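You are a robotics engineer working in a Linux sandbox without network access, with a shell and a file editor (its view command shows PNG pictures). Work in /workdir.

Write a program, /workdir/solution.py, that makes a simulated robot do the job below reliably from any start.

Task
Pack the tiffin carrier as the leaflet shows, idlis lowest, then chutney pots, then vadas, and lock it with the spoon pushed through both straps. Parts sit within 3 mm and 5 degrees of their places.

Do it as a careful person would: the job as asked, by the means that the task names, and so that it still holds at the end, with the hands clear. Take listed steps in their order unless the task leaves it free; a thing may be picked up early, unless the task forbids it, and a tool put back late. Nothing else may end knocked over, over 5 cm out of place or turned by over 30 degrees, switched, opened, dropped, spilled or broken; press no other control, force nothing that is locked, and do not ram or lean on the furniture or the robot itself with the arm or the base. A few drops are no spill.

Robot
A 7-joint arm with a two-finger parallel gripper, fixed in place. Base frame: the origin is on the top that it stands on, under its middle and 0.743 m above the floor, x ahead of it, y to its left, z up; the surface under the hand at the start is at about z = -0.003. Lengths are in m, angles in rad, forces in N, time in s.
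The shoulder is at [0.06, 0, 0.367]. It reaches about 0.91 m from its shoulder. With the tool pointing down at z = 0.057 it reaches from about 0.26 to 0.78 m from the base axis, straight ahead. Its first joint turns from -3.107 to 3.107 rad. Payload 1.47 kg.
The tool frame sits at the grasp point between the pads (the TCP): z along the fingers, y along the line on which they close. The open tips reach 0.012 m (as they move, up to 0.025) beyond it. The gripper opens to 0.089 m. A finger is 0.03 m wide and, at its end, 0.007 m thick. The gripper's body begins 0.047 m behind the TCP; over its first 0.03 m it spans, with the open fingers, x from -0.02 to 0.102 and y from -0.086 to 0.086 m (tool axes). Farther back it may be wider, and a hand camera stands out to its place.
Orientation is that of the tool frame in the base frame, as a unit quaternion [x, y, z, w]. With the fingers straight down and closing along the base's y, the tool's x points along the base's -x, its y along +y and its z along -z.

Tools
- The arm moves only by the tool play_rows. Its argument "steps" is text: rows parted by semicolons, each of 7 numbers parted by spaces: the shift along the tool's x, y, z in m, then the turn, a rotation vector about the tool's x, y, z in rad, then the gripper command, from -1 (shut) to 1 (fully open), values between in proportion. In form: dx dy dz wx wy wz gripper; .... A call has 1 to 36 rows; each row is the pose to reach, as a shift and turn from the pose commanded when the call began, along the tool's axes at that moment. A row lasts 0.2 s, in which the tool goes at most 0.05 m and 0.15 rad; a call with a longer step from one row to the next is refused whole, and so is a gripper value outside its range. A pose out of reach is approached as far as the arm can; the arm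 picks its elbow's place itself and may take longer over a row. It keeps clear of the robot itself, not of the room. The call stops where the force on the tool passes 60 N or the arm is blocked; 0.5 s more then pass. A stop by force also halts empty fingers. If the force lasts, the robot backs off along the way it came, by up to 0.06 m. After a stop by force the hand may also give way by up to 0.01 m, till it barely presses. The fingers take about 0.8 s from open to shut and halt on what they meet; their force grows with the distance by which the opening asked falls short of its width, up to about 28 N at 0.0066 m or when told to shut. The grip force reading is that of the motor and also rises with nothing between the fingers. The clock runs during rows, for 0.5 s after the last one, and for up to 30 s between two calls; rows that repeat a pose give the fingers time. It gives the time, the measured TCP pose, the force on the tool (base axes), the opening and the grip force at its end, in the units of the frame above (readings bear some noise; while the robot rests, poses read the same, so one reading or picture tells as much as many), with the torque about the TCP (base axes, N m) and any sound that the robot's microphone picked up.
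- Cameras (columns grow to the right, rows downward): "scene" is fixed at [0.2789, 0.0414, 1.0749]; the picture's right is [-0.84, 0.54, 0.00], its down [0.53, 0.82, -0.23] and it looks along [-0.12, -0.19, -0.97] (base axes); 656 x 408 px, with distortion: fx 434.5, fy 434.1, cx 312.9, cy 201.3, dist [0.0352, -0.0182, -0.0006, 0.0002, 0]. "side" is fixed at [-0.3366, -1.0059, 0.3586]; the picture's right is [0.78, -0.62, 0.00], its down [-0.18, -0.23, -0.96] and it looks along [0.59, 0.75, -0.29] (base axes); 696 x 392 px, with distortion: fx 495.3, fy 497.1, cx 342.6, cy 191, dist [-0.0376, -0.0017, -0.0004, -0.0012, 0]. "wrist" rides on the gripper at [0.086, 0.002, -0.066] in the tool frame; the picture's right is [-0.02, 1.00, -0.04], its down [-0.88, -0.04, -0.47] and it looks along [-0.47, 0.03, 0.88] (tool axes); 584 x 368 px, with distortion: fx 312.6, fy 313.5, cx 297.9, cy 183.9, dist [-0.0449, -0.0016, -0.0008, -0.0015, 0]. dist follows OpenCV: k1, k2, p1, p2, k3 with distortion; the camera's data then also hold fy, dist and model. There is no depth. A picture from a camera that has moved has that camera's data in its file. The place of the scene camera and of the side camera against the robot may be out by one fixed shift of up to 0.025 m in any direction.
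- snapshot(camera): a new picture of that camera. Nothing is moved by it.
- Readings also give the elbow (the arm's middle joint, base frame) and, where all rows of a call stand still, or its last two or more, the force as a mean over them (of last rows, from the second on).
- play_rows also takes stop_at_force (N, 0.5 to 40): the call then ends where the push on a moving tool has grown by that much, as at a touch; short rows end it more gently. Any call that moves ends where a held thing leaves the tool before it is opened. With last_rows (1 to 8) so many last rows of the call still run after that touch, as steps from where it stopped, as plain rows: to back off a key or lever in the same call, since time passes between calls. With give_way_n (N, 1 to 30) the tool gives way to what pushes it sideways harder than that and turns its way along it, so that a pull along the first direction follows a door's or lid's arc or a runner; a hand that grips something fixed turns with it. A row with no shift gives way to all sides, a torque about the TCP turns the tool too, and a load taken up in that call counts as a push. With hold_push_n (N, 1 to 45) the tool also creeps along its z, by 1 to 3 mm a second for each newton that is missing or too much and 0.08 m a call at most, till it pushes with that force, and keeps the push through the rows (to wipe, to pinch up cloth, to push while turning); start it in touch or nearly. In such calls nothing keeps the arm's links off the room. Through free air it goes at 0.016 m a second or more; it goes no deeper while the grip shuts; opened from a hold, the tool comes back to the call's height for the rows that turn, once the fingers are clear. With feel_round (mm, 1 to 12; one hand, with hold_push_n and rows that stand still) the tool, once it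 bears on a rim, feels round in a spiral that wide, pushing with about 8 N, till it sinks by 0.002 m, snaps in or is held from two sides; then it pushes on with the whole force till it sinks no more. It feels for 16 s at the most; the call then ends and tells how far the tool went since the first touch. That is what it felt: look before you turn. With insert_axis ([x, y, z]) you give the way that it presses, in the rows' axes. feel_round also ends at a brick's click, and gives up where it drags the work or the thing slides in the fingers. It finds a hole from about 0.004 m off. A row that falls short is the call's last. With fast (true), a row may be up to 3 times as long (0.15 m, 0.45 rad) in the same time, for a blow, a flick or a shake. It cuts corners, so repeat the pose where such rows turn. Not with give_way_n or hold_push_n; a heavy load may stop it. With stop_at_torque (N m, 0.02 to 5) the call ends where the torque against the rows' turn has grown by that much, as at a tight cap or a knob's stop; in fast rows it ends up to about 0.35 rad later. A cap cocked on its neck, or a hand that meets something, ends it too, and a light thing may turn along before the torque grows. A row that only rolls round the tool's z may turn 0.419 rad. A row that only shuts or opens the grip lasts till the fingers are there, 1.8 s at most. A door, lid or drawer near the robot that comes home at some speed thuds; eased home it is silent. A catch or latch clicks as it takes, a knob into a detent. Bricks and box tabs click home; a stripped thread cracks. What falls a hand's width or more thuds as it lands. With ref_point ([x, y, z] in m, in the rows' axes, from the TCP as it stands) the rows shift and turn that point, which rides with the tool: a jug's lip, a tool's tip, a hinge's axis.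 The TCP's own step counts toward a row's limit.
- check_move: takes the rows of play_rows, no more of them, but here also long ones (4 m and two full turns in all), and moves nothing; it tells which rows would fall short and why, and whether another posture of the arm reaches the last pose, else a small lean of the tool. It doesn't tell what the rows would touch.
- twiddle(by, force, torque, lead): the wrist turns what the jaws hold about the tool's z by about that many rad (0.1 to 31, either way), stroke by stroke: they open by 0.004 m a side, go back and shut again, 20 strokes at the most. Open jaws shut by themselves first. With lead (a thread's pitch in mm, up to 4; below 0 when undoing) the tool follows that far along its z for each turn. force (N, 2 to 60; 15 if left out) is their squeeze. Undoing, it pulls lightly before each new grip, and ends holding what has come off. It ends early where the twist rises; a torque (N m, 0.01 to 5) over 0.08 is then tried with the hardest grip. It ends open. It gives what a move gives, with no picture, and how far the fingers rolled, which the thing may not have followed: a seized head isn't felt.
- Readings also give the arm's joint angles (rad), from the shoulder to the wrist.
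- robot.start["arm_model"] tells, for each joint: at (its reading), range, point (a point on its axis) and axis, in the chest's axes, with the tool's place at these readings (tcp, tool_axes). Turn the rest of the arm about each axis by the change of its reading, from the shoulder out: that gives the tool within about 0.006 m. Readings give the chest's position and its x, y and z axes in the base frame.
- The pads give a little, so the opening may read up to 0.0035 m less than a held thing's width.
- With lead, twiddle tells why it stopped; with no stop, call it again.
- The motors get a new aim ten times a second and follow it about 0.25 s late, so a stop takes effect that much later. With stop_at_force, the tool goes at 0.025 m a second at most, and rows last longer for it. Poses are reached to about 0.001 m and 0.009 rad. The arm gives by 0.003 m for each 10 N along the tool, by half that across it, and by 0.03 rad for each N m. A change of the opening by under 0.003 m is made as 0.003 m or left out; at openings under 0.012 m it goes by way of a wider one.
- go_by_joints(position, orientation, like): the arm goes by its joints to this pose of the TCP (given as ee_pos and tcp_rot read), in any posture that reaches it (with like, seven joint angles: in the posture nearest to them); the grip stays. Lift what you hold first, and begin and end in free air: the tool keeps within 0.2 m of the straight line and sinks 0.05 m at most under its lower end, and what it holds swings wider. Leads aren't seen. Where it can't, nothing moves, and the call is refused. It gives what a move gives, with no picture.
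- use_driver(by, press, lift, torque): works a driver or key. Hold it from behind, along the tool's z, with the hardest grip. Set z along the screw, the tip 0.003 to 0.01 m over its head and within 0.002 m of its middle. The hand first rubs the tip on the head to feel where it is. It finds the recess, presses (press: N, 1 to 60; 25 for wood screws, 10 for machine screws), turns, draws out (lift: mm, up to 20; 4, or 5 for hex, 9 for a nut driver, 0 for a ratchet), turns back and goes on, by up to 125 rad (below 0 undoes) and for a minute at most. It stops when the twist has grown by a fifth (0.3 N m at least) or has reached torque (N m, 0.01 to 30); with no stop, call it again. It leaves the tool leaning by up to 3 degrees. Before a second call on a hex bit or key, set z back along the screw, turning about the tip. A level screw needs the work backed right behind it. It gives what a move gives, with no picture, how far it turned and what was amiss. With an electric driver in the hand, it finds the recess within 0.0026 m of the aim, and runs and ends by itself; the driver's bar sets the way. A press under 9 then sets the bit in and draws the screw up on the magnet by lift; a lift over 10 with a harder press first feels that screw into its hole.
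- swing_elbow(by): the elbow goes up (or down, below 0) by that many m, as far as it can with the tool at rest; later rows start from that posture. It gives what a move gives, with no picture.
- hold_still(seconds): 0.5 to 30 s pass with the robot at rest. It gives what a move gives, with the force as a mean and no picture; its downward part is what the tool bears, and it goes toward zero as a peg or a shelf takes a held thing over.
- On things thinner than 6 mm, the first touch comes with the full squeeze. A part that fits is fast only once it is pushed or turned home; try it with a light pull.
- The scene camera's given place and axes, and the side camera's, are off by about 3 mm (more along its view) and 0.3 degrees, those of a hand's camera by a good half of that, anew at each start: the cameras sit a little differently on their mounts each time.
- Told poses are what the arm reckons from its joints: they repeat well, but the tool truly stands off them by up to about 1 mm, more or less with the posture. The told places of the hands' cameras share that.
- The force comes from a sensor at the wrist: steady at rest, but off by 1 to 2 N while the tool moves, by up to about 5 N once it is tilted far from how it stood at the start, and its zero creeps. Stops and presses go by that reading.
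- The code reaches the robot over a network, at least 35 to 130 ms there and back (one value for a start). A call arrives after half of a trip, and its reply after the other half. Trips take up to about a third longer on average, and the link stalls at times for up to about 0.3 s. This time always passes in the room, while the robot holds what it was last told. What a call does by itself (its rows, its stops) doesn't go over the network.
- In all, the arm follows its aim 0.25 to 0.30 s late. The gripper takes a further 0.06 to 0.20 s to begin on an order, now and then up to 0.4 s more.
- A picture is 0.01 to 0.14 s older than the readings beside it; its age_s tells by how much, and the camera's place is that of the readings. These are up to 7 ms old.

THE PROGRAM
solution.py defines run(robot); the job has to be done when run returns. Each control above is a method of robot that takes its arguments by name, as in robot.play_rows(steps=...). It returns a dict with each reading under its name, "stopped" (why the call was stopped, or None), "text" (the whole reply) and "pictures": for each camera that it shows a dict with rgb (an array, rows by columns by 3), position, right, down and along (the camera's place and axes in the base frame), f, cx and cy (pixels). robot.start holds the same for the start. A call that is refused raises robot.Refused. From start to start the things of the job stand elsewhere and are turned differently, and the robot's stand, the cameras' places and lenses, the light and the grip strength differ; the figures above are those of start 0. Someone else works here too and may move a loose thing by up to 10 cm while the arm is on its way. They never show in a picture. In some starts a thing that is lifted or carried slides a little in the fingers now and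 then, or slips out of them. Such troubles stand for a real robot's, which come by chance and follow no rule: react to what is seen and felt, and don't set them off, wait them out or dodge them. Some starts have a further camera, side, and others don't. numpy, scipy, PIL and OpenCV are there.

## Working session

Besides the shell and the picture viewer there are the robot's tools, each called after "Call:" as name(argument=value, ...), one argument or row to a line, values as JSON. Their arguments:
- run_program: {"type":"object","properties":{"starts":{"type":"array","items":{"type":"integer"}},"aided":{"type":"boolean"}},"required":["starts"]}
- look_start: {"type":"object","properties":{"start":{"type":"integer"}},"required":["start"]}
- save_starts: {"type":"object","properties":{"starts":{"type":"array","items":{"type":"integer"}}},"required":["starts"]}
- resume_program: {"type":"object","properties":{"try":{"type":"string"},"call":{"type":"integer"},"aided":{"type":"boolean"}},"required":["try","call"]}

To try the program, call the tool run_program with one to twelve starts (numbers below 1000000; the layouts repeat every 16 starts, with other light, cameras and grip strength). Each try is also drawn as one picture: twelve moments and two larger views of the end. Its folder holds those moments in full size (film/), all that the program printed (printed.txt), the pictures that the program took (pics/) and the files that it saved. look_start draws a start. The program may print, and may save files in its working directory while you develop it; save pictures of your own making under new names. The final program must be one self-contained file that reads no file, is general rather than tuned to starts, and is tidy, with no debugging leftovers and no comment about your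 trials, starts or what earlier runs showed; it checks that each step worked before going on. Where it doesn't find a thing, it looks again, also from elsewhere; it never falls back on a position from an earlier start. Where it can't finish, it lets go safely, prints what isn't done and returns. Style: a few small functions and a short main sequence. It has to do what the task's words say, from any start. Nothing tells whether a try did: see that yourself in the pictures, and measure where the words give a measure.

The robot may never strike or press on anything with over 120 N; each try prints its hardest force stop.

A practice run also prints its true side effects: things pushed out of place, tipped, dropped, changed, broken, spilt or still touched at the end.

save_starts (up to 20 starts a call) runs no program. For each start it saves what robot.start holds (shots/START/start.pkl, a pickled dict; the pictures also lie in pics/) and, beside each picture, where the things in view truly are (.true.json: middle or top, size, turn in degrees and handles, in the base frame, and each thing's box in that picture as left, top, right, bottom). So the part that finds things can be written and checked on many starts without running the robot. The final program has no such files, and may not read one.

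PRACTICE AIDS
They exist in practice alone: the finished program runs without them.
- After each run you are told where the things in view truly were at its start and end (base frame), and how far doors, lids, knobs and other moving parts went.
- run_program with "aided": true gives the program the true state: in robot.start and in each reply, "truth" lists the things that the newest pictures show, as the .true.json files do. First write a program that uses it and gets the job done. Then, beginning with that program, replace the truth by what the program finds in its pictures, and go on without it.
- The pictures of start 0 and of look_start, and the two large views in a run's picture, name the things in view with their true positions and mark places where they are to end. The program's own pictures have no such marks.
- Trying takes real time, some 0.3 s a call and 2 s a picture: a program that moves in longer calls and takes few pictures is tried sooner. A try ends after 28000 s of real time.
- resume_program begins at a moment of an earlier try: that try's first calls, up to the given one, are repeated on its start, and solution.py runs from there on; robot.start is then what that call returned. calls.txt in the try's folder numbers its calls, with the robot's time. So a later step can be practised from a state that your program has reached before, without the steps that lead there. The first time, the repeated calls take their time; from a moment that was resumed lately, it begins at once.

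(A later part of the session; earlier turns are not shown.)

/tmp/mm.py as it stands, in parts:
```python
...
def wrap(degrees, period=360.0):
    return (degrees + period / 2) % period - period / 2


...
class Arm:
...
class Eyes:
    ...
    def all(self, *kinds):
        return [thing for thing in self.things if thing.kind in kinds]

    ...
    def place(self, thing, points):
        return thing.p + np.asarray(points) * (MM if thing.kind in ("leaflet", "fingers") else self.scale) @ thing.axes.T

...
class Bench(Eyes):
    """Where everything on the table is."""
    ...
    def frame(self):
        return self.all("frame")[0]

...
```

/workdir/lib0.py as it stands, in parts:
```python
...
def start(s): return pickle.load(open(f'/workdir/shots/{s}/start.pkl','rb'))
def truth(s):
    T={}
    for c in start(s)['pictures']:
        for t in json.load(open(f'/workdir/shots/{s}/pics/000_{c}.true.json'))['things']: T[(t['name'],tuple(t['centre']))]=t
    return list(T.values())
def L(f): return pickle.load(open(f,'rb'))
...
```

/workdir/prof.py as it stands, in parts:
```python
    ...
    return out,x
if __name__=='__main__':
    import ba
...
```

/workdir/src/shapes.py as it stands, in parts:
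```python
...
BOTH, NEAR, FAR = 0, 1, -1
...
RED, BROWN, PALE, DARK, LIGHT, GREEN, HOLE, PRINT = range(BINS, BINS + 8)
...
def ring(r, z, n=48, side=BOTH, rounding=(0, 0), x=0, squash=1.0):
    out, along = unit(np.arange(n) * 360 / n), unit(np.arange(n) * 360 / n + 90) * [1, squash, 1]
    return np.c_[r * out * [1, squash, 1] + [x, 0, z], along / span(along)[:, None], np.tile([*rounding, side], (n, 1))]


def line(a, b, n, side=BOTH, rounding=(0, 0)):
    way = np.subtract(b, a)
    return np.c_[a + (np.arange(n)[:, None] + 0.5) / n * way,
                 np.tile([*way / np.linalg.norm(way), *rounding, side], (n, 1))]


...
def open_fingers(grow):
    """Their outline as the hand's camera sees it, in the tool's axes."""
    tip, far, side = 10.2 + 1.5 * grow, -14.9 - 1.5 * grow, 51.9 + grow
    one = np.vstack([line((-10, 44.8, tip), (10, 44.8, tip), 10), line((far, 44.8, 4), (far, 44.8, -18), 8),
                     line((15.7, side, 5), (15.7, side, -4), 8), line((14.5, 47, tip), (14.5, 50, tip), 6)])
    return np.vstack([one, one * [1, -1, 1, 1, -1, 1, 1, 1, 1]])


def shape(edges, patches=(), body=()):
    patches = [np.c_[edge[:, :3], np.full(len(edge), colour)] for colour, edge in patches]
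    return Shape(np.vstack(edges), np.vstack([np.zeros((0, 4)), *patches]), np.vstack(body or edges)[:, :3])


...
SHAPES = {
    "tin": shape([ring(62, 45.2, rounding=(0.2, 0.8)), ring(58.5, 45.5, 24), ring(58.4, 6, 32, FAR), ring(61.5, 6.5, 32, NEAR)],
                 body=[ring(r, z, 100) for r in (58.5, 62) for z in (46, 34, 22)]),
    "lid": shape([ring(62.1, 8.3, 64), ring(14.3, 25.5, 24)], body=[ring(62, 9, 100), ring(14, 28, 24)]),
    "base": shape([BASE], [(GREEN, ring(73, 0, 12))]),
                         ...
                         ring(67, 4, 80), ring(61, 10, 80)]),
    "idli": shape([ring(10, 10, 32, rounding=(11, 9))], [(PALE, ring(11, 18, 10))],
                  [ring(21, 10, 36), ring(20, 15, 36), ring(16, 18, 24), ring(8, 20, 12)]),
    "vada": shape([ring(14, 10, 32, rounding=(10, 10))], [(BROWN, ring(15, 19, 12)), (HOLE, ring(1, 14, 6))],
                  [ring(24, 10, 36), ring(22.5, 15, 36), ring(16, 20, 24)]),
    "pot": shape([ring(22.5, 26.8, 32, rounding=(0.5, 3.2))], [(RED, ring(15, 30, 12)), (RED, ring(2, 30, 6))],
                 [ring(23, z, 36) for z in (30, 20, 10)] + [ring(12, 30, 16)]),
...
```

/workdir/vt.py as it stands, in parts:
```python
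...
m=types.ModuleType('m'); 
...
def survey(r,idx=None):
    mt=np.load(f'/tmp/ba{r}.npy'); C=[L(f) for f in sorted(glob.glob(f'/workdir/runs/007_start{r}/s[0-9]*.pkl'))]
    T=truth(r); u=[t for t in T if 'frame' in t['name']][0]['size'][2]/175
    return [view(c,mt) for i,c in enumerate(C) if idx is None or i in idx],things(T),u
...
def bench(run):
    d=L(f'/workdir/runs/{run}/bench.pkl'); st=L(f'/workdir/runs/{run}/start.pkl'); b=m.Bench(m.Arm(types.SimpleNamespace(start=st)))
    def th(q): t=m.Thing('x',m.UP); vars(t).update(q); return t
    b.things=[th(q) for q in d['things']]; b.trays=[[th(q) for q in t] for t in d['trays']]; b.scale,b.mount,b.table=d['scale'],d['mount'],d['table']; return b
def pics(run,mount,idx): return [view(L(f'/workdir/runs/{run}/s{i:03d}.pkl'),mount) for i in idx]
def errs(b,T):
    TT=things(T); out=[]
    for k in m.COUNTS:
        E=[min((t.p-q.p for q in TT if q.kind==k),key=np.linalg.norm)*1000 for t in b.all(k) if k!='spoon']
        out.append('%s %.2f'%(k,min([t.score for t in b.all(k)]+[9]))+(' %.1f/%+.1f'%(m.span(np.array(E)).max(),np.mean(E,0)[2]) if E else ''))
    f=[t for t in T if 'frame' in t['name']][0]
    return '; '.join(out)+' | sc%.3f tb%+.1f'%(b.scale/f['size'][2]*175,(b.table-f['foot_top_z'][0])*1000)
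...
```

```bash
cd /workdir && cat src/task.py
```

```text
Grasp = namedtuple("Grasp", "ahead side height lean width turns")
Plan = namedtuple("Plan", "cost thing grasp pick_turn spare put_turn drop")
SOFT, FOOD = ("idli", "vada"), ("idli", "vada", "pot")
LAYERS = (("idli", 33, (45, 135, 225, 315)), ("pot", 31, (30, 150, 270)), ("vada", 31, (30, 150, 270)))
STRAP_TOP, LOCKED, DRAWN = 175, np.array([103, 0, 148]), 165


def steps():
    """What goes where in the frame, in the leaflet's order."""
    for level, (food, radius, angles) in enumerate(LAYERS):
        yield "tin", (4 + 40 * level) * UP
        for angle in angles:
            yield food, radius * unit(angle) + (10 + 40 * level) * UP
    yield from (("lid", 124 * UP), ("handle", 152 * UP), ("spoon", LOCKED))


def grasps(kind, scale):
    """Ways to hold a thing: the fingertips' place from its foot, the lean, its width, the hand's turns against it."""
    turns = np.arange(0, 360, 5.0 if kind in FOOD else 10.0)
    for lean in (-14, -6, 0, 6, 12, 20) if kind in FOOD else (-15, 0, 12, 22, 33):
        slope = np.sin(np.radians(lean)) * MM
        if kind == "tin":
            yield from (Grasp(-13 * slope, side * scale, 46 * scale - 0.025, lean, 3 * scale, turns) for side in (60, -60))
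        elif kind == "lid":
            yield Grasp(-6 * slope, 0, 13 * scale + 14 * abs(slope), lean, 32 * scale, turns)
        elif kind == "handle":
            yield Grasp(-14 * slope, 0, 42 * scale - 0.014, lean, 14 * scale, (0, 180))
        elif kind == "spoon":
            yield from (Grasp(-6 * slope, 0, 8 * scale + 6 * abs(slope), lean, 34 * scale, (end,)) for end in (0, 180))
        else:
            width, height = {"idli": (42, 5), "pot": (46, 14), "vada": (47, 4)}[kind]
            yield from (Grasp(ahead * MM, 0, height * scale + 6 * abs(slope), lean, width * scale, turns) for ahead in (-6, 0, 6))


def grasp_pose(p, grasp, yaw):
    pose = Pose(p + grasp.ahead * unit(yaw) + grasp.side * unit(yaw + 90) + grasp.height * UP, yaw, grasp.lean)
    return shifted(pose, -tip_depth(grasp.width) * tool_axes(pose)[:, 2])


class Packer:
    def __init__(self, robot):
        self.arm = Arm(robot)
        self.bench = Bench(self.arm)
        self.hold = None

    def best_turn(self, places, yaw, grasp, spare, points, room):
        """The cost of the turn that leaves the hand most room at all these places, and that turn."""
        boxes, costs = hand_boxes(grasp.width + spare, grasp.width), []
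        wanted = np.repeat([room, 6 * MM], [5, 11])
        for poses in ([grasp_pose(p, grasp, yaw + by) for p in places] for by in grasp.turns):
            costs.append(max(10 * max(1 - (clearances(pose, boxes, points) / wanted).min(), 0) ** 2
                             + self.arm.strain(pose) for pose in poses))
        return min(costs), grasp.turns[np.argmin(costs)]

    def plan(self, things, place):
        """Which of these like things to take, and how, to bring it to the place."""
        bench, kind, puts = self.bench, things[0].kind, []
        way = np.array([bench.target(kind, place + back * unit(0)) for back in ((0, 80, DRAWN) if kind == "spoon" else (0,))])
        points = np.vstack([bench.obstacles(p, things[0]) for p in way])
        for grasp in grasps(kind, bench.scale):
            for drop in (0, 0.006, 0.01, 0.014) if kind in SOFT else (0,):
                cost, put_turn = self.best_turn(way + drop * UP, bench.frame.yaw, grasp, 0.004, points, 2 * MM)
                puts.append((cost + 400 * drop + abs(grasp.lean) / 10, grasp, put_turn, drop))
                if cost < 2:
                    break
        best = Plan(np.inf, *[None] * 6)
        for thing in things:
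            points = bench.obstacles(thing.p, thing)
            for (put_cost, grasp, put_turn, drop), spare in itertools.product(sorted(puts, key=lambda p: p[0]), (0.014, 0.007)):
                if put_cost + 300 * (0.014 - spare) < best.cost:
                    cost, pick_turn = self.best_turn([thing.p], thing.yaw, grasp, spare, points, 3 * MM)
                    plan = Plan(cost + put_cost + 300 * (0.014 - spare), thing, grasp, pick_turn, spare, put_turn, drop)
                    best = min(best, plan, key=lambda p: p.cost)
        return best

    def choose_side(self):
        """Decides from which side the spoon will go in; the frame's x axis then points there."""
        frame, costs = self.bench.frame, {}
        for yaw in (frame.yaw, frame.yaw + 180):
            frame.axes = turn(yaw)
            costs[yaw] = self.plan(self.bench.all("spoon"), LOCKED).cost
        frame.axes = turn(min(costs, key=costs.get))
        log('sides', costs)  #DBG

    def squeeze_gently(self, width):
        """Shuts the fingers just far enough to hold soft food."""
        arm, opening = self.arm, width - 1.2 * MM
        for _ in range(5):
            arm.grip(opening)
            arm.rest()
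            if arm.last["finger_force"] > 2.2:
                return
            tighter = min(1.4 * MM, (3.7 - arm.last["finger_force"]) / 2700)
            arm.grip(opening + 4 * MM)
            opening -= tighter

    def pick(self, thing, plan):
        arm, bench, views = self.arm, self.bench, []
        pose = grasp_pose(thing.p, plan.grasp, thing.yaw + plan.pick_turn)
        arm.travel(shifted(pose, 0.1 * UP), pose)
        for height, step in ((0.03, 0.005), (0, 0.003)):
            views.append(bench.look())
            if not bench.track(thing, views, 0.008, (3, 1.5, 0, 0 if thing.kind in ROUND else 2)):
                raise Trouble(f"the {thing.kind} is not where it was")
            pose = grasp_pose(thing.p, plan.grasp, thing.yaw + plan.pick_turn)
            if height:
                arm.grip(plan.grasp.width + plan.spare)
            arm.move(at_height(pose, arm.p[2]))
            if arm.move(shifted(pose, height * UP), step, stop_at_force=5):
                raise Trouble(f"something is in the way of the {thing.kind}")
        views.append(bench.look())
        if not bench.track(thing, views, 0.003, (3, 1.5, 0, 0 if thing.kind in ROUND else 2), 0.4):
            raise Trouble(f"the {thing.kind} is not between the fingers")
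        if thing.kind in SOFT:
            self.squeeze_gently(plan.grasp.width)
        else:
            arm.grip(0.0)
        self.hold = (thing.p - arm.p) @ arm.axes, arm.axes.T @ thing.axes
        arm.move(shifted(pose, 0.05 * UP), 0.01)
        self.check_hold(thing, bench.look())

    def carried(self, thing):
        thing.p, thing.axes = self.arm.p + self.arm.axes @ self.hold[0], self.arm.axes @ self.hold[1]

    def check_hold(self, thing, view):
        """Measures how the thing sits in the fingers."""
        arm = self.arm
        self.carried(thing)
        if not arm.holding():
            raise Trouble(f"the {thing.kind} slipped out of the fingers")
        self.bench.track(thing, [view], 0.005, (3, 2, 0 if thing.kind in FOOD else 2, 0 if thing.kind in ROUND else 2), 0.4)
        self.hold = (thing.p - arm.p) @ arm.axes, arm.axes.T @ thing.axes

    def aim(self, thing, place):
        """The pose of the hand that brings the held thing to its place."""
        pose = self.arm.pose
        spin = 0 if thing.kind in ROUND else wrap(self.bench.frame.yaw - thing.yaw, 180)
        return Pose(self.bench.target(thing.kind, place) + turn(spin) @ (pose.p - thing.p), pose.yaw + spin, pose.lean)

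    def put(self, thing, place, plan):
        arm, bench, views = self.arm, self.bench, []
        goal = grasp_pose(bench.target(thing.kind, place), plan.grasp, bench.frame.yaw + plan.put_turn)
        over = (STRAP_TOP - place[2]) * bench.scale
        arm.travel(shifted(goal, (over + 0.03) * UP), goal)
        for height in (over + 0.005 if thing.kind == "handle" else plan.drop + 0.012, None):
            views.append(bench.look())
            self.check_hold(thing, views[-1])
            if not bench.track_carrier(views) and height:
                raise Trouble("the frame is not where it was")
            goal = self.aim(thing, place)
            arm.move(at_height(goal, arm.p[2]))
            if height and arm.move(shifted(goal, height * UP), 0.01, stop_at_force=5):
                raise Trouble(f"the {thing.kind} does not go in")
        if thing.kind in FOOD:
            arm.move(shifted(goal, (plan.drop + 0.5 * MM) * UP), 0.002, stop_at_force=4)
        else:
            arm.move(shifted(goal, -0.005 * UP), 0.001, stop_at_force=3)
            log('seat', (arm.p[2] - goal.p[2]) / MM)  #DBG
            if arm.p[2] > goal.p[2] + 0.003:
                raise Trouble(f"the {thing.kind} does not seat")
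        self.let_go(thing, 0.005 if thing.kind in FOOD else 0.012)

    def let_go(self, thing, spare):
        self.carried(thing)
        self.hold = None
        self.arm.grip(self.arm.gap + spare)
        self.arm.rest()
        self.arm.move(shifted(self.arm.pose, 0.03 * UP), 0.01)
        self.rise()

    def rise(self):
        self.arm.move(at_height(self.arm.pose, max(CLEAR_Z, self.arm.p[2] + 0.03)))
        self.arm.grip(OPEN)

    def in_place(self, thing, place):
        bench, view = self.bench, self.bench.look()
        thing.p[2], thing.axes = bench.target(thing.kind, place)[2], turn(thing.yaw)
        bench.track_carrier([view])
        found = bench.track(thing, [view], 0.008, (3, 1, 0, 0 if thing.kind in ROUND else 2))
        off = thing.p - bench.target(thing.kind, place)
        result(bench, thing, place, off)  #DBG
        return found and np.linalg.norm(off) < 2.5 * MM

    def pack(self, kind, place):
        bench = self.bench
        loose = [thing for thing in bench.all(kind) if thing not in bench.packed]
        plan = self.plan(loose, place)
        thing = plan.thing
        log('PLAN', thing, 'c%.1f' % plan.cost, np.array(plan.grasp[:5]), np.array(plan[3:]))  #DBG
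        self.pick(thing, plan)
        self.put(thing, place, plan)
        self.in_place(thing, place)
        bench.packed.append(thing)


def run(robot):
    packer = Packer(robot)
    packer.bench.survey()
    report(packer.bench)  #DBG
    packer.choose_side()
    for kind, place in list(steps())[:-1]:
        packer.pack(kind, place)
```

```bash
cd /workdir && W=170 ./lg 017_start3 | tail -42; W=190 ./lg 017_start3 325 350
```

```text
 #284 REFUSED go_by_joints it found no way there; nothing moved
track tin[256.4 9.5 215.4] y-6.9 t0.4 s0.24 by [-0.3 -0.5 0.3] ERR [ 0.4 -0.5 2.4] tilt0
track frame[254.5 9.2 -5.7] y3.5 t0.0 s0.21 by [ 0.4 -0.6 -0.2] ERR [ 0.5 -0.8 -0.7] tilt0 dyaw-0.5
track tin[255.9 9.7 1.8] y-16.2 t0.0 s0.26 by [ 0. 0.2 -0.3] ERR [ 1.9 -2.3 2.8] tilt0
track tin[255. 8.8 53.7] y-6.8 t0.4 s0.17 by [ 0. -0.2 -0.1] ERR [-0. -0.2 1.7] tilt0
track frame[254.2 9.5 -6.2] y3.7 t0.0 s0.22 by [-0.3 0.4 -0.5] ERR [ 0.2 -0.5 -1.2] tilt0 dyaw-0.3
track tin[255.9 10.2 1.7] y-16.0 t0.0 s0.13 by [0.3 0.1 0.4] ERR [ 1.9 -1.8 2.7] tilt0
 #295 play 18 stop_at=3 t426 [280.5 -48.6 92. ] y-156.7 l0.1 r-0.1 F [0.3, -0.3, 0.6] g4.9/26.8 q [ 0.6 -0.2 -1.1 3.1 -0.7 0.2 -0.2] stopped in row 13: the force on the t
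seat 2.003462715130633
track frame[254. 9.8 -6.1] y3.5 t0.0 s0.26 by [-0.2 0.3 0.1] ERR [-1. -0.2 -1.1] tilt0 dyaw-0.5
LOST tin[254.5 11.7 2. ] y-16.1 t0.0 s0.09 by [-1.2 1.3 0.2] ERR [-0.5 0.7 3. ] tilt0
track tin[254.8 9.4 43.1] y-6.8 t0.0 s0.39 by [-0.7 -0.4 1.6] ERR [-0.2 -0.6 1.1] tilt0
RESULT tin seen [-0.4 -0.9 1.5] 1.8 TRUE [ 0. 0. -0.5] 0.5 tilt0
PLAN pot[ 358.2 -356.7 -0.5] y-0.0 t0.0 s0.82 c0.1 [0.006 0. 0.0152 0. 0.0499] [130. 0.014 195. 0. ]
track pot[ 359.3 -356.9 0.2] y-0.0 t0.0 s0.75 by [ 1.1 -0.2 0.7] ERR [ 0.3 -0.9 1.2] tilt0
track pot[ 359.4 -357.2 0.2] y-0.0 t0.0 s0.69 by [ 0.1 -0.2 -0. ] ERR [ 0.4 -1.2 1.2] tilt0
track pot[ 359.6 -357.6 0.5] y-0.0 t0.0 s0.62 by [ 0.1 -0.4 0.3] ERR [ 0.6 -1.6 1.5] tilt0
track pot[ 360.2 -358.5 51. ] y-0.1 t0.0 s0.64 by [ 0.5 -0.9 1. ] ERR [ 1.2 -1.5 2. ] tilt0
 #323 REFUSED go_by_joints it found no way there; nothing moved
track pot[287.4 29.6 213.8] y68.7 t0.1 s0.53 by [ 2.4 0.6 -1.7] ERR [4.4 0.6 5.8] tilt1
track frame[254.5 9.6 -6.1] y3.6 t0.0 s0.27 by [ 0.5 -0.2 -0. ] ERR [-0.5 -0.4 -1.1] tilt0 dyaw-0.4
track tin[256. 10. 43.5] y-6.8 t0.0 s0.30 by [0.7 0.8 0.4] ERR [1. 0. 1.5] tilt0
track pot[287. 29.9 60.6] y68.8 t0.2 s0.57 by [2.1 0.9 0.1] ERR [7. 1.9 5.6] tilt1
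track frame[254.4 9.3 -6.4] y3.7 t0.0 s0.19 by [-0.1 -0.3 -0.2] ERR [-0.6 -0.7 -1.4] tilt0 dyaw-0.3
track tin[255.5 10.4 43.7] y-6.6 t0.0 s0.22 by [-0.4 0.7 0.5] ERR [0.5 0.4 1.7] tilt0
 #334 play 6 stop_at=4 t478 [271.4 24.8 92.5] y-161.2 l0.0 r0.0 F [0.3, -0.2, 0.3] g49.3/28.3 q [ 0.8 -0.2 -1. 3.1 -0.8 0.2 0.3] stopped in row 6: the force on the tool c
track frame[255.2 9.5 -5.8] y3.5 t0.0 s0.29 by [0.8 0.2 0.6] ERR [ 0.2 -0.5 -0.8] tilt0 dyaw-0.5
track tin[256.3 9.6 44.2] y-6.9 t0.0 s0.31 by [ 0. -1. -0.1] ERR [ 0.3 -0.4 2.2] tilt0
track pot[276.7 26. 47.8] y68.8 t0.0 s0.74 by [-6.8 -2.7 -0.1] ERR [-0.3 -1. -1.2] tilt0
RESULT pot seen [-7.3 -2.2 -0.6] 7.6 TRUE [-5.8 -1.7 0. ] 6.0 tilt0
PLAN pot[ 313. -175.5 0.3] y-0.0 t0.0 s0.81 c4.5 [ 0.006 0. 0.0166 -14. 0.0499] [145. 0.014 150. 0. ]
track pot[ 314.9 -176.8 1.3] y-0.0 t0.0 s0.75 by [ 1.9 -1.3 1. ] ERR [ 1.9 -1.8 2.3] tilt0
track pot[ 314.9 -176.8 1. ] y-0.0 t0.0 s0.60 by [ 0.1 0. -0.3] ERR [ 1.9 -1.8 2. ] tilt0
track pot[ 314.6 -176.4 0.3] y-0.0 t0.0 s0.48 by [-0.3 0.3 -0.7] ERR [ 1.6 -1.4 1.3] tilt0
track pot[ 315.8 -178. 50.4] y-0.4 t0.6 s0.62 by [ 2.4 -2. 1.2] ERR [ 2.8 -3. 2.4] tilt1
track pot[228. 23.3 214.2] y8.2 t0.5 s0.71 by [-0.3 0.3 -0.1] ERR [ 3. -2.7 2.2] tilt0
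track frame[254.7 9.8 -5.4] y3.2 t0.0 s0.21 by [-0.4 0.3 0.3] ERR [-0.3 -0.2 -0.4] tilt0 dyaw-0.8
track tin[255.5 9.2 43.7] y-7.1 t0.0 s0.38 by [-0.4 -0.8 -0.8] ERR [-0.5 -0.8 1.7] tilt0
 #369 play 16 stop_at=5 t526 [223.1 25.5 109.6] y153.4 l-13.6 r0.0 F [-0.3, 0.1, -0.7] g49.3/27.9 q [-0.2 -0.4 0.4 3.1 0.5 0.6 0.2] stopped in row 16: the force on the to
Traceback (most recent call last):
<run_path>.Trouble: the pot does not go in
cpu 35.394978294
 #325 check_move every row is in reach
 #326 play 4 t465 [277.6 26.4 252. ] y-161.4 l0.0 r-0.1 F [-0.6, -0.2, -0.6] M [0.03, -0.08, -0.01] g49.3/27.5 q [ 0.7 -1. -0.6 2.9 -0.5 1.2 0.3] 
 #327 hold t466 [277.4 26.6 252.1] y-161.4 l-0.1 r-0.0 F [-0.33, -0.06, -0.69] M [0.01, -0.04, 0.0] g49.3/28.2 
 #328 snap s055
track pot[287.4 29.6 213.8] y68.7 t0.1 s0.53 by [ 2.4 0.6 -1.7] ERR [4.4 0.6 5.8] tilt1
track frame[254.5 9.6 -6.1] y3.6 t0.0 s0.27 by [ 0.5 -0.2 -0. ] ERR [-0.5 -0.4 -1.1] tilt0 dyaw-0.4
track tin[256. 10. 43.5] y-6.8 t0.0 s0.30 by [0.7 0.8 0.4] ERR [1. 0. 1.5] tilt0
 #329 play 1 t467 [273. 24.4 251.2] y-161.4 l-0.1 r-0.0 F [-0.2, 0.0, -0.6] M [0.01, -0.03, -0.01] g49.3/28.3 q [ 0.7 -1.1 -0.6 2.9 -0.5 1.2 0.3] 
 #330 play 16 stop_at=5 t474 [275. 25.9 98.7] y-161.2 l-0.1 r-0.1 F [-0.2, 0.1, -0.7] M [-0.01, -0.03, -0.01] g49.3/27.8 q [ 0.8 -0.3 -1. 3.1 -0.8 0.3 0.3] 
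 #331 hold t475 [275. 26. 98.8] y-161.2 l-0.1 r-0.1 F [-0.25, 0.03, -0.64] M [0.02, -0.04, -0.01] g49.3/27.9 
 #332 snap s056
track pot[287. 29.9 60.6] y68.8 t0.2 s0.57 by [2.1 0.9 0.1] ERR [7. 1.9 5.6] tilt1
track frame[254.4 9.3 -6.4] y3.7 t0.0 s0.19 by [-0.1 -0.3 -0.2] ERR [-0.6 -0.7 -1.4] tilt0 dyaw-0.3
track tin[255.5 10.4 43.7] y-6.6 t0.0 s0.22 by [-0.4 0.7 0.5] ERR [0.5 0.4 1.7] tilt0
 #333 play 1 t476 [271.1 25.4 98.5] y-161.1 l0.2 r0.4 F [-0.2, -0.1, -0.8] M [0.02, -0.02, -0.01] g49.3/27.7 q [ 0.8 -0.3 -0.9 3.1 -0.8 0.3 0.3] 
 #334 play 6 stop_at=4 t478 [271.4 24.8 92.5] y-161.2 l0.0 r0.0 F [0.3, -0.2, 0.3] M [-0.05, -0.03, -0.01] g49.3/28.3 q [ 0.8 -0.2 -1. 3.1 -0.8 0.2 0.3] stopped in row 6: the force on the to
 #335 play 1 t479 [271.4 24.8 92.5] y-161.2 l0.0 r0.0 F [0.02, -0.08, -0.1] M [0.01, -0.01, -0.01] g53.9/0.0 q [ 0.8 -0.2 -1. 3.1 -0.8 0.2 0.3] 
 #336 hold t480 [271.4 24.8 92.4] y-161.2 l0.0 r0.0 F [-0.04, -0.05, -0.16] M [0.01, -0.02, -0.01] g53.9/0.1 
 #337 play 4 t482 [271.2 24.6 122.9] y-161.2 l0.0 r0.0 F [0.0, -0.1, 0.3] M [0.01, 0.0, -0.01] g53.9/0.2 q [ 0.7 -0.5 -0.9 3.1 -0.8 0.5 0.3] 
 #338 play 6 t484 [271.3 24.6 249.6] y-161.2 l0.1 r0.1 F [-0.2, -0.1, 0.3] M [0.02, -0.04, -0.01] g53.9/0.2 q [ 0.7 -1.1 -0.6 2.9 -0.5 1.2 0.2] 
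 #339 play 1 t485 [271.5 24.5 249.5] y-161.2 l-0.2 r-0.4 F [-0.23, -0.05, 0.0] M [0.02, -0.05, -0.02] g88.9/0.1 q [ 0.7 -1.1 -0.6 2.9 -0.5 1.2 0.2] 
 #340 hold t486 [271.5 24.5 249.6] y-161.2 l-0.2 r-0.4 F [-0.18, -0.03, -0.08] M [-0.02, -0.03, -0.02] g88.9/0.0 
 #341 snap s057
track frame[255.2 9.5 -5.8] y3.5 t0.0 s0.29 by [0.8 0.2 0.6] ERR [ 0.2 -0.5 -0.8] tilt0 dyaw-0.5
track tin[256.3 9.6 44.2] y-6.9 t0.0 s0.31 by [ 0. -1. -0.1] ERR [ 0.3 -0.4 2.2] tilt0
track pot[276.7 26. 47.8] y68.8 t0.0 s0.74 by [-6.8 -2.7 -0.1] ERR [-0.3 -1. -1.2] tilt0
RESULT pot seen [-7.3 -2.2 -0.6] 7.6 TRUE [-5.8 -1.7 0. ] 6.0 tilt0
PLAN pot[ 313. -175.5 0.3] y-0.0 t0.0 s0.81 c4.5 [ 0.006 0. 0.0166 -14. 0.0499] [145. 0.014 150. 0. ]
 #342 play 1 t487 [271.4 24.5 249.5] y-161.2 l-0.0 r0.1 F [-0.1, 0.2, 0.0] M [-0.03, -0.02, -0.01] g88.9/0.0 q [ 0.7 -1.1 -0.6 2.9 -0.5 1.2 0.2] 
 #343 play 5 t489 [338.4 31.8 331. ] y-161.2 l0.0 r0.0 F [-0.3, -0.2, 0.2] M [0.04, -0.05, -0.01] g88.9/0.0 q [ 0.8 -0.8 -0.6 2.6 -0.4 1.3 0.2] 
 #344 go_b t491 [ 312.6 -175.5 329.9] y144.9 l-14.1 r-0.1 F [0.0, 0.0, -0.3] M [0.02, -0.01, 0.0] g88.9/0.2 q [-0.6 -0.3 -0. 2.3 -0. 1.4 0. ] 
 #345 check_move every row is in reach
 #346 play 8 t494 [ 312.8 -175.5 138.3] y145.1 l-14.0 r-0.1 F [0.2, 0.1, -0.3] M [0.0, 0.03, 0.0] g88.9/0.1 q [-0.6 0. -0. 2.6 0. 0.7 0. ] 
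 #347 hold t495 [ 312.5 -175.3 139.1] y145.1 l-13.8 r0.0 F [0.13, 0.05, -0.45] M [0.06, 0.06, 0.0] g88.9/0.0 
 #348 snap s058
track pot[ 314.9 -176.8 1.3] y-0.0 t0.0 s0.75 by [ 1.9 -1.3 1. ] ERR [ 1.9 -1.8 2.3] tilt0
 #349 play 1 t496 [ 312.5 -175.3 139.1] y145.1 l-13.8 r0.0 F [0.13, 0.1, -0.45] M [0.04, 0.03, -0.01] g64.0/0.0 q [-0.6 0. -0. 2.6 0. 0.7 0. ] 
 #350 play 1 t497 [ 313.8 -176.7 139.2] y145.1 l-13.8 r0.0 F [-0.1, 0.3, 0.0] M [-0.02, -0.03, 0.0] g64.0/0.1 q [-0.6 0. -0. 2.6 0. 0.8 0. ] 
```

```bash
cd /workdir && cat vt.py t8.py t7.py; ls runs/017_start3* | head -30
```

```text
import sys,types,time
from lib0 import *
m=types.ModuleType('m'); 
def load(*parts):
    src=''.join(open(f'/workdir/src/{p}.py').read() for p in parts); open('/tmp/mm.py','w').write(src); exec(compile(src,'/tmp/mm.py','exec'),m.__dict__)
    m.Thing.__repr__=lambda s:'%s%s y%.1f t%.1f s%.2f'%(s.kind,np.round(s.p*1000,1),s.yaw,s.tilt,s.score)
load('motion','shapes','vision','bench'); m.log=lambda *a:None
np.set_printoptions(precision=2,suppress=True,linewidth=170)
def view(c,mount=np.zeros(6)):
    a=types.SimpleNamespace(p=np.array(c['ee']),axes=Rot.from_quat(c['rot']).as_matrix(),gap=c['gap']); v=m.View(c,a,mount); v.c=c; v.arm=a; return v
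def things(T): return [m.Thing(t['name'].split()[-1],[*t['centre'][:2],t['foot_top_z'][0]],t['yaw']) for t in T]
def survey(r,idx=None):
    mt=np.load(f'/tmp/ba{r}.npy'); C=[L(f) for f in sorted(glob.glob(f'/workdir/runs/007_start{r}/s[0-9]*.pkl'))]
    T=truth(r); u=[t for t in T if 'frame' in t['name']][0]['size'][2]/175
    return [view(c,mt) for i,c in enumerate(C) if idx is None or i in idx],things(T),u
def draw(v,ths,u,zoom=3,crop=True,pad=8,size=None):
    U=[v.project(eyes(u).outline(t,v)[0]) for t in ths]; A=np.vstack(U); H,W=v.clear.shape
    x0,y0=np.clip(A.min(0)-pad,0,[W-20,H-20]).astype(int) if crop else (0,0); x1,y1=np.clip(A.max(0)+pad,20,[W,H]).astype(int) if crop else (W,H)
    if size: zoom=size/max(x1-x0,y1-y0)
    im=cv2.resize(((v.rgb[y0:y1,x0:x1,::-1]/255)**.75*255).astype(np.uint8),None,fx=zoom,fy=zoom,interpolation=cv2.INTER_CUBIC)
    for p,ok in zip(A,v.clear.take(v.cells(*A.T))): cv2.circle(im,tuple((((p-[x0,y0]+.5)*zoom-.5)*16).clip(-1e6,1e6).astype(int).tolist()),18,(0,0,255) if ok else (255,0,0),-1,cv2.LINE_AA,4)
    return im
def eyes(u):
    if not np.isscalar(u): return u
    e=m.Eyes(None); e.scale=u; return e
def vortho(v,o,a,b,ur,vr,res,grid=.02,gamma=.8):
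    c=dict(v.c); A=np.linalg.inv(v.lens)@v.matrix; c.update(position=v.p,right=A[0],down=A[1],along=A[2]); return ortho(c,o,a,b,ur,vr,res,grid,gamma)
def bench(run):
    d=L(f'/workdir/runs/{run}/bench.pkl'); st=L(f'/workdir/runs/{run}/start.pkl'); b=m.Bench(m.Arm(types.SimpleNamespace(start=st)))
    def th(q): t=m.Thing('x',m.UP); vars(t).update(q); return t
    b.things=[th(q) for q in d['things']]; b.trays=[[th(q) for q in t] for t in d['trays']]; b.scale,b.mount,b.table=d['scale'],d['mount'],d['table']; return b
def pics(run,mount,idx): return [view(L(f'/workdir/runs/{run}/s{i:03d}.pkl'),mount) for i in idx]
def errs(b,T):
    TT=things(T); out=[]
    for k in m.COUNTS:
        E=[min((t.p-q.p for q in TT if q.kind==k),key=np.linalg.norm)*1000 for t in b.all(k) if k!='spoon']
        out.append('%s %.2f'%(k,min([t.score for t in b.all(k)]+[9]))+(' %.1f/%+.1f'%(m.span(np.array(E)).max(),np.mean(E,0)[2]) if E else ''))
    f=[t for t in T if 'frame' in t['name']][0]
    return '; '.join(out)+' | sc%.3f tb%+.1f'%(b.scale/f['size'][2]*175,(b.table-f['foot_top_z'][0])*1000)
import re
def tracks(run):
    "list of (snap index, Thing, step index)"
    out=[]; k=None; step=-1
    for l in open(f'/workdir/runs/{run}/log.txt'):
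        if ' snap ' in l: k=int(l.split()[-1][1:])
        if l.startswith('PLAN'): step+=1
        g=re.match(r'(track|LOST) (\w+)\[([^]]*)\] y(\S+)',l)
        if g: out.append((k,m.Thing(g[2],np.array(g[3].split(),float)/1000,float(g[4])),step))
    return out
from vt import *
run=sys.argv[1]; b=bench(run); b.things=[]; ims=[]
for step in map(int,sys.argv[2].split(',')):
    T=[t for t in tracks(run) if t[2]==step]; kind=T[0][1].kind; seen={}
    for k,t,_ in T:
        if t.kind==kind and k not in seen: seen[k]=t
    row=[draw(pics(run,b.mount,[k])[0],[t],b,size=320,pad=10) for k,t in seen.items()]; ims.append(hcat([row[i] for i in (0,1,2,3,5,6) if i<len(row)]))
cv2.imwrite('/tmp/a.png',vcat(ims))
from vt import *
load('motion','shapes','vision','bench','task')
for run in sys.argv[1:]:
    b=bench(run); p=m.Packer(b.arm.robot); p.bench=b; m.log=lambda a,c:print(run,np.array(list(c.values()))); p.choose_side()
    for kind,place in m.steps():
        t0=time.time(); loose=[t for t in b.all(kind) if t not in b.packed]
        plan=p.plan(loose,place); t=plan.thing
        print('%s c%.1f l%d a%.0f g%.0f d%.0f'%(kind,plan.cost,plan.grasp.lean,plan.grasp.ahead*1000,plan.spare*1000,plan.drop*1000),'%.0fs'%(time.time()-t0),end=' | ')
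        t.p=b.target(kind,place); t.axes=b.frame.axes; b.packed.append(t)
    print()
bench.pkl
calls.txt
film
film.png
log.txt
pics
printed.txt
s000.pkl
s001.pkl
s002.pkl
s003.pkl
s004.pkl
s005.pkl
s006.pkl
s007.pkl
s008.pkl
s009.pkl
s010.pkl
s011.pkl
s012.pkl
s013.pkl
s014.pkl
s015.pkl
s016.pkl
s017.pkl
s018.pkl
s019.pkl
s020.pkl
s021.pkl
s022.pkl
```

```bash
cd /workdir && cat t6.py; python3 - <<'E'
import re
p='src/shapes.py'; s=open(p).read()
s=s.replace('''    "tin": shape([ring(62, 45.2, rounding=(0.2, 0.8)), ring(58.5, 45.5, 24), ring(58.4, 6, 32, FAR), ring(61.5, 6.5, 32, NEAR)],''',
'''    "tin": shape([ring(61.8, 45, rounding=(0.2, 1)), ring(59.4, 45.7, 24), ring(59.2, 6.6, 32, FAR), ring(61.5, 6.7, 32, NEAR)],''')
s=s.replace('shape([ring(62.1, 8.3, 64), ring(14.3, 25.5, 24)]','shape([ring(62.1, 6.7, 64, rounding=(0.2, 1.1)), ring(15, 27, 24)]')
s=s.replace('''shape([ring(10, 10, 32, rounding=(11, 9))], [(PALE, ring(11, 18, 10))],
                  [ring(21, 10, 36), ring(20, 15, 36), ring(16, 18, 24), ring(8, 20, 12)])''','''shape([ring(14.4, 10, 32, rounding=(6.7, 7.5))], [(PALE, ring(11, 18, 10))],
                  [ring(21, 10, 36), ring(20.5, 13.3, 36), ring(18, 16.5, 24), ring(10, 19.5, 12)])''')
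s=s.replace('ring(22.5, 26.8, 32, rounding=(0.5, 3.2))','ring(22.5, 26.2, 32, rounding=(0.2, 3.7))')
s=s.replace('''    return np.vstack([one, one * [1, -1, 1, 1, -1, 1, 1, 1, 1]])''','''    return np.vstack([one, one * [1, -1, 1, 1, -1, 1, 1, 1, 1]])''')
s=s.replace('''    tip, far, side = 10.2 + 1.5 * grow, -14.9 - 1.5 * grow, 51.9 + grow
    one = np.vstack([line((-10, 44.8, tip), (10, 44.8, tip), 10), line((far, 44.8, 4), (far, 44.8, -18), 8),
                     line((15.7, side, 5), (15.7, side, -4), 8), line((14.5, 47, tip), (14.5, 50, tip), 6)])''','''    tip, far, side = 11.7 + 1.5 * grow, -15.3 - 1.5 * grow, 51.9 + grow
    one = np.vstack([line((-10, 44.8, tip), (10, 44.8, tip), 10), line((far, 44.8, 5), (far, 44.8, -17), 8),
                     line((15.3, side, 6), (15.3, side, -3), 8), line((14.1, 47, tip), (14.1, 50, tip), 6)])''')
open(p,'w').write(s)
E
python3 - <<'E'
import sys; sys.path.insert(0,'/workdir')
from vt import *
for r in ['016_start2','016_start13','017_start0','017_start3','017_start4']:
    b=bench(r); l=b.all('leaflet')[0]; sp=b.all('spoon')[0]
    print(r,'frame in leaflet',(b.frame.p-l.p)@l.axes*1000,'fyaw rel',m.wrap(b.frame.yaw-l.yaw,180),sp,'tip',b.place(sp,[-189,0,13])*1000)
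E
```

```text
from vt import *
ims=[]
for run in sys.argv[1:]:
    b=bench(run); print(run,errs(b,truth(int(run.split('start')[1]))),b.mount*1000); V=pics(run,b.mount,range(9))
    ims+=[draw(V[k],b.things+sum(b.trays,[]),b,.85,False) for k in (0,1,3,4,5,6,7,8)]
cv2.imwrite('/tmp/a.png',tile(ims,4))
016_start2 frame in leaflet [-367.19 -336.69   -0.02] fyaw rel -85.52499481119548 spoon[ 340.4 -639.8    6.6] y-65.2 t0.0 s0.49 tip [ 256.12 -457.71   20.43]
016_start13 frame in leaflet [-238.23   12.37   -0.67] fyaw rel -31.147876199647925 spoon[829.8  27.3  -4.2] y23.0 t0.0 s0.41 tip [659.25 -45.16   8.59]
017_start0 frame in leaflet [-219.34  -26.14   -0.67] fyaw rel -76.32198863090082 spoon[  75.  -389.2    2. ] y63.5 t0.0 s0.48 tip [ -15.65 -571.07   16.  ]
017_start3 frame in leaflet [-219.18  -21.51   -0.8 ] fyaw rel 6.214281333967662 spoon[ 123.5 -310.3    1. ] y-87.9 t0.0 s0.43 tip [ 115.98 -105.45   15.13]
017_start4 frame in leaflet [-126.35  -30.62   -0.4 ] fyaw rel 27.868675904292346 spoon[ 242.  -579.4   -0.8] y-83.4 t0.0 s0.51 tip [ 220.52 -392.91   12.1 ]
```

```bash
cd /workdir && cat > t10.py <<'E'
from vt import *
def replay(run):
    st=L(f'/workdir/runs/{run}/start.pkl'); b=m.Bench(m.Arm(types.SimpleNamespace(start=st))); b.arm.grip=lambda o:None
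    k=[0]
    def lr(p): k[0]+=3; return pics(run,b.mount,range(k[0]-3,k[0]))
    b.look_round=lr; b.survey()
    pickle.dump(dict(things=[vars(t) for t in b.things], trays=[[vars(r) for r in t] for t in b.trays], scale=b.scale, mount=b.mount, table=b.table), open(f'/workdir/runs/{run}/bench.pkl', 'wb'))
    return b
if __name__=='__main__':
  for run in sys.argv[1:]:
    b=replay(run); l=b.all('leaflet')[0]; print(run,errs(b,truth(int(run.split('start')[1]))),b.mount*1000,(b.frame.p-l.p)@l.axes*1000)
E
(python3 t10.py 016_start2 016_start13 017_start0 & python3 t10.py 017_start3 017_start4; wait) 2>&1 | cut -c1-330; python3 t6.py 017_start4 016_start2 >/dev/null
```

```text
017_start3 pot 0.79 1.1/-0.0; vada 0.73 1.3/+0.5; tin 0.38 1.4/-0.4; frame 0.41 0.5/-1.4; lid 0.31 0.5/-0.5; handle 0.45 1.0/-0.3; spoon 0.43; idli 0.66 0.7/+0.5 | sc1.004 tb-0.8 [-0.62 -0.36  2.5  -1.38  1.26  2.34] [-219.19  -21.52   -0.8 ]
017_start4 pot 0.78 0.9/-0.1; vada 0.62 1.6/-0.2; tin 0.40 0.8/+0.1; frame 0.41 0.2/-0.5; lid 0.41 1.1/-0.4; handle 0.54 1.0/+0.8; spoon 0.51; idli 0.79 1.2/+0.6 | sc1.004 tb+0.0 [ 0.48  1.   -0.2  -1.31  0.15 -3.16] [-126.33  -30.64   -0.61]
016_start2 pot 0.74 1.4/-0.9; vada 0.65 1.4/-1.3; tin 0.39 1.5/-1.2; frame 0.43 0.9/-1.3; lid 0.40 0.9/-0.9; handle 0.55 1.4/+0.4; spoon 0.48; idli 0.74 1.4/-0.4 | sc1.004 tb-1.0 [ 1.24  0.45 -0.51  2.77  1.5   1.05] [-225.11  -14.98   -0.27]
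016_start13 pot 0.68 2.0/-1.4; vada 0.73 2.4/-3.2; tin 0.32 4.5/-2.7; frame 0.41 1.3/-3.6; lid 0.38 4.1/-1.9; handle 0.50 1.7/-1.7; spoon 0.41; idli 0.78 1.6/-2.4 | sc1.003 tb-2.4 [ 1.86 -0.68  2.74  2.12  0.23  0.25] [-238.17   12.34   -1.16]
017_start0 pot 0.77 0.8/-0.0; vada 0.75 1.2/-0.2; tin 0.42 0.8/-1.1; frame 0.44 0.4/-1.4; lid 0.47 0.4/-1.5; handle 0.51 0.4/+0.5; spoon 0.47; idli 0.65 1.0/+0.1 | sc1.005 tb-0.5 [ 2.69 -0.16 -0.5   1.65 -1.17 -1.19] [-219.35  -26.18   -0.96]
```

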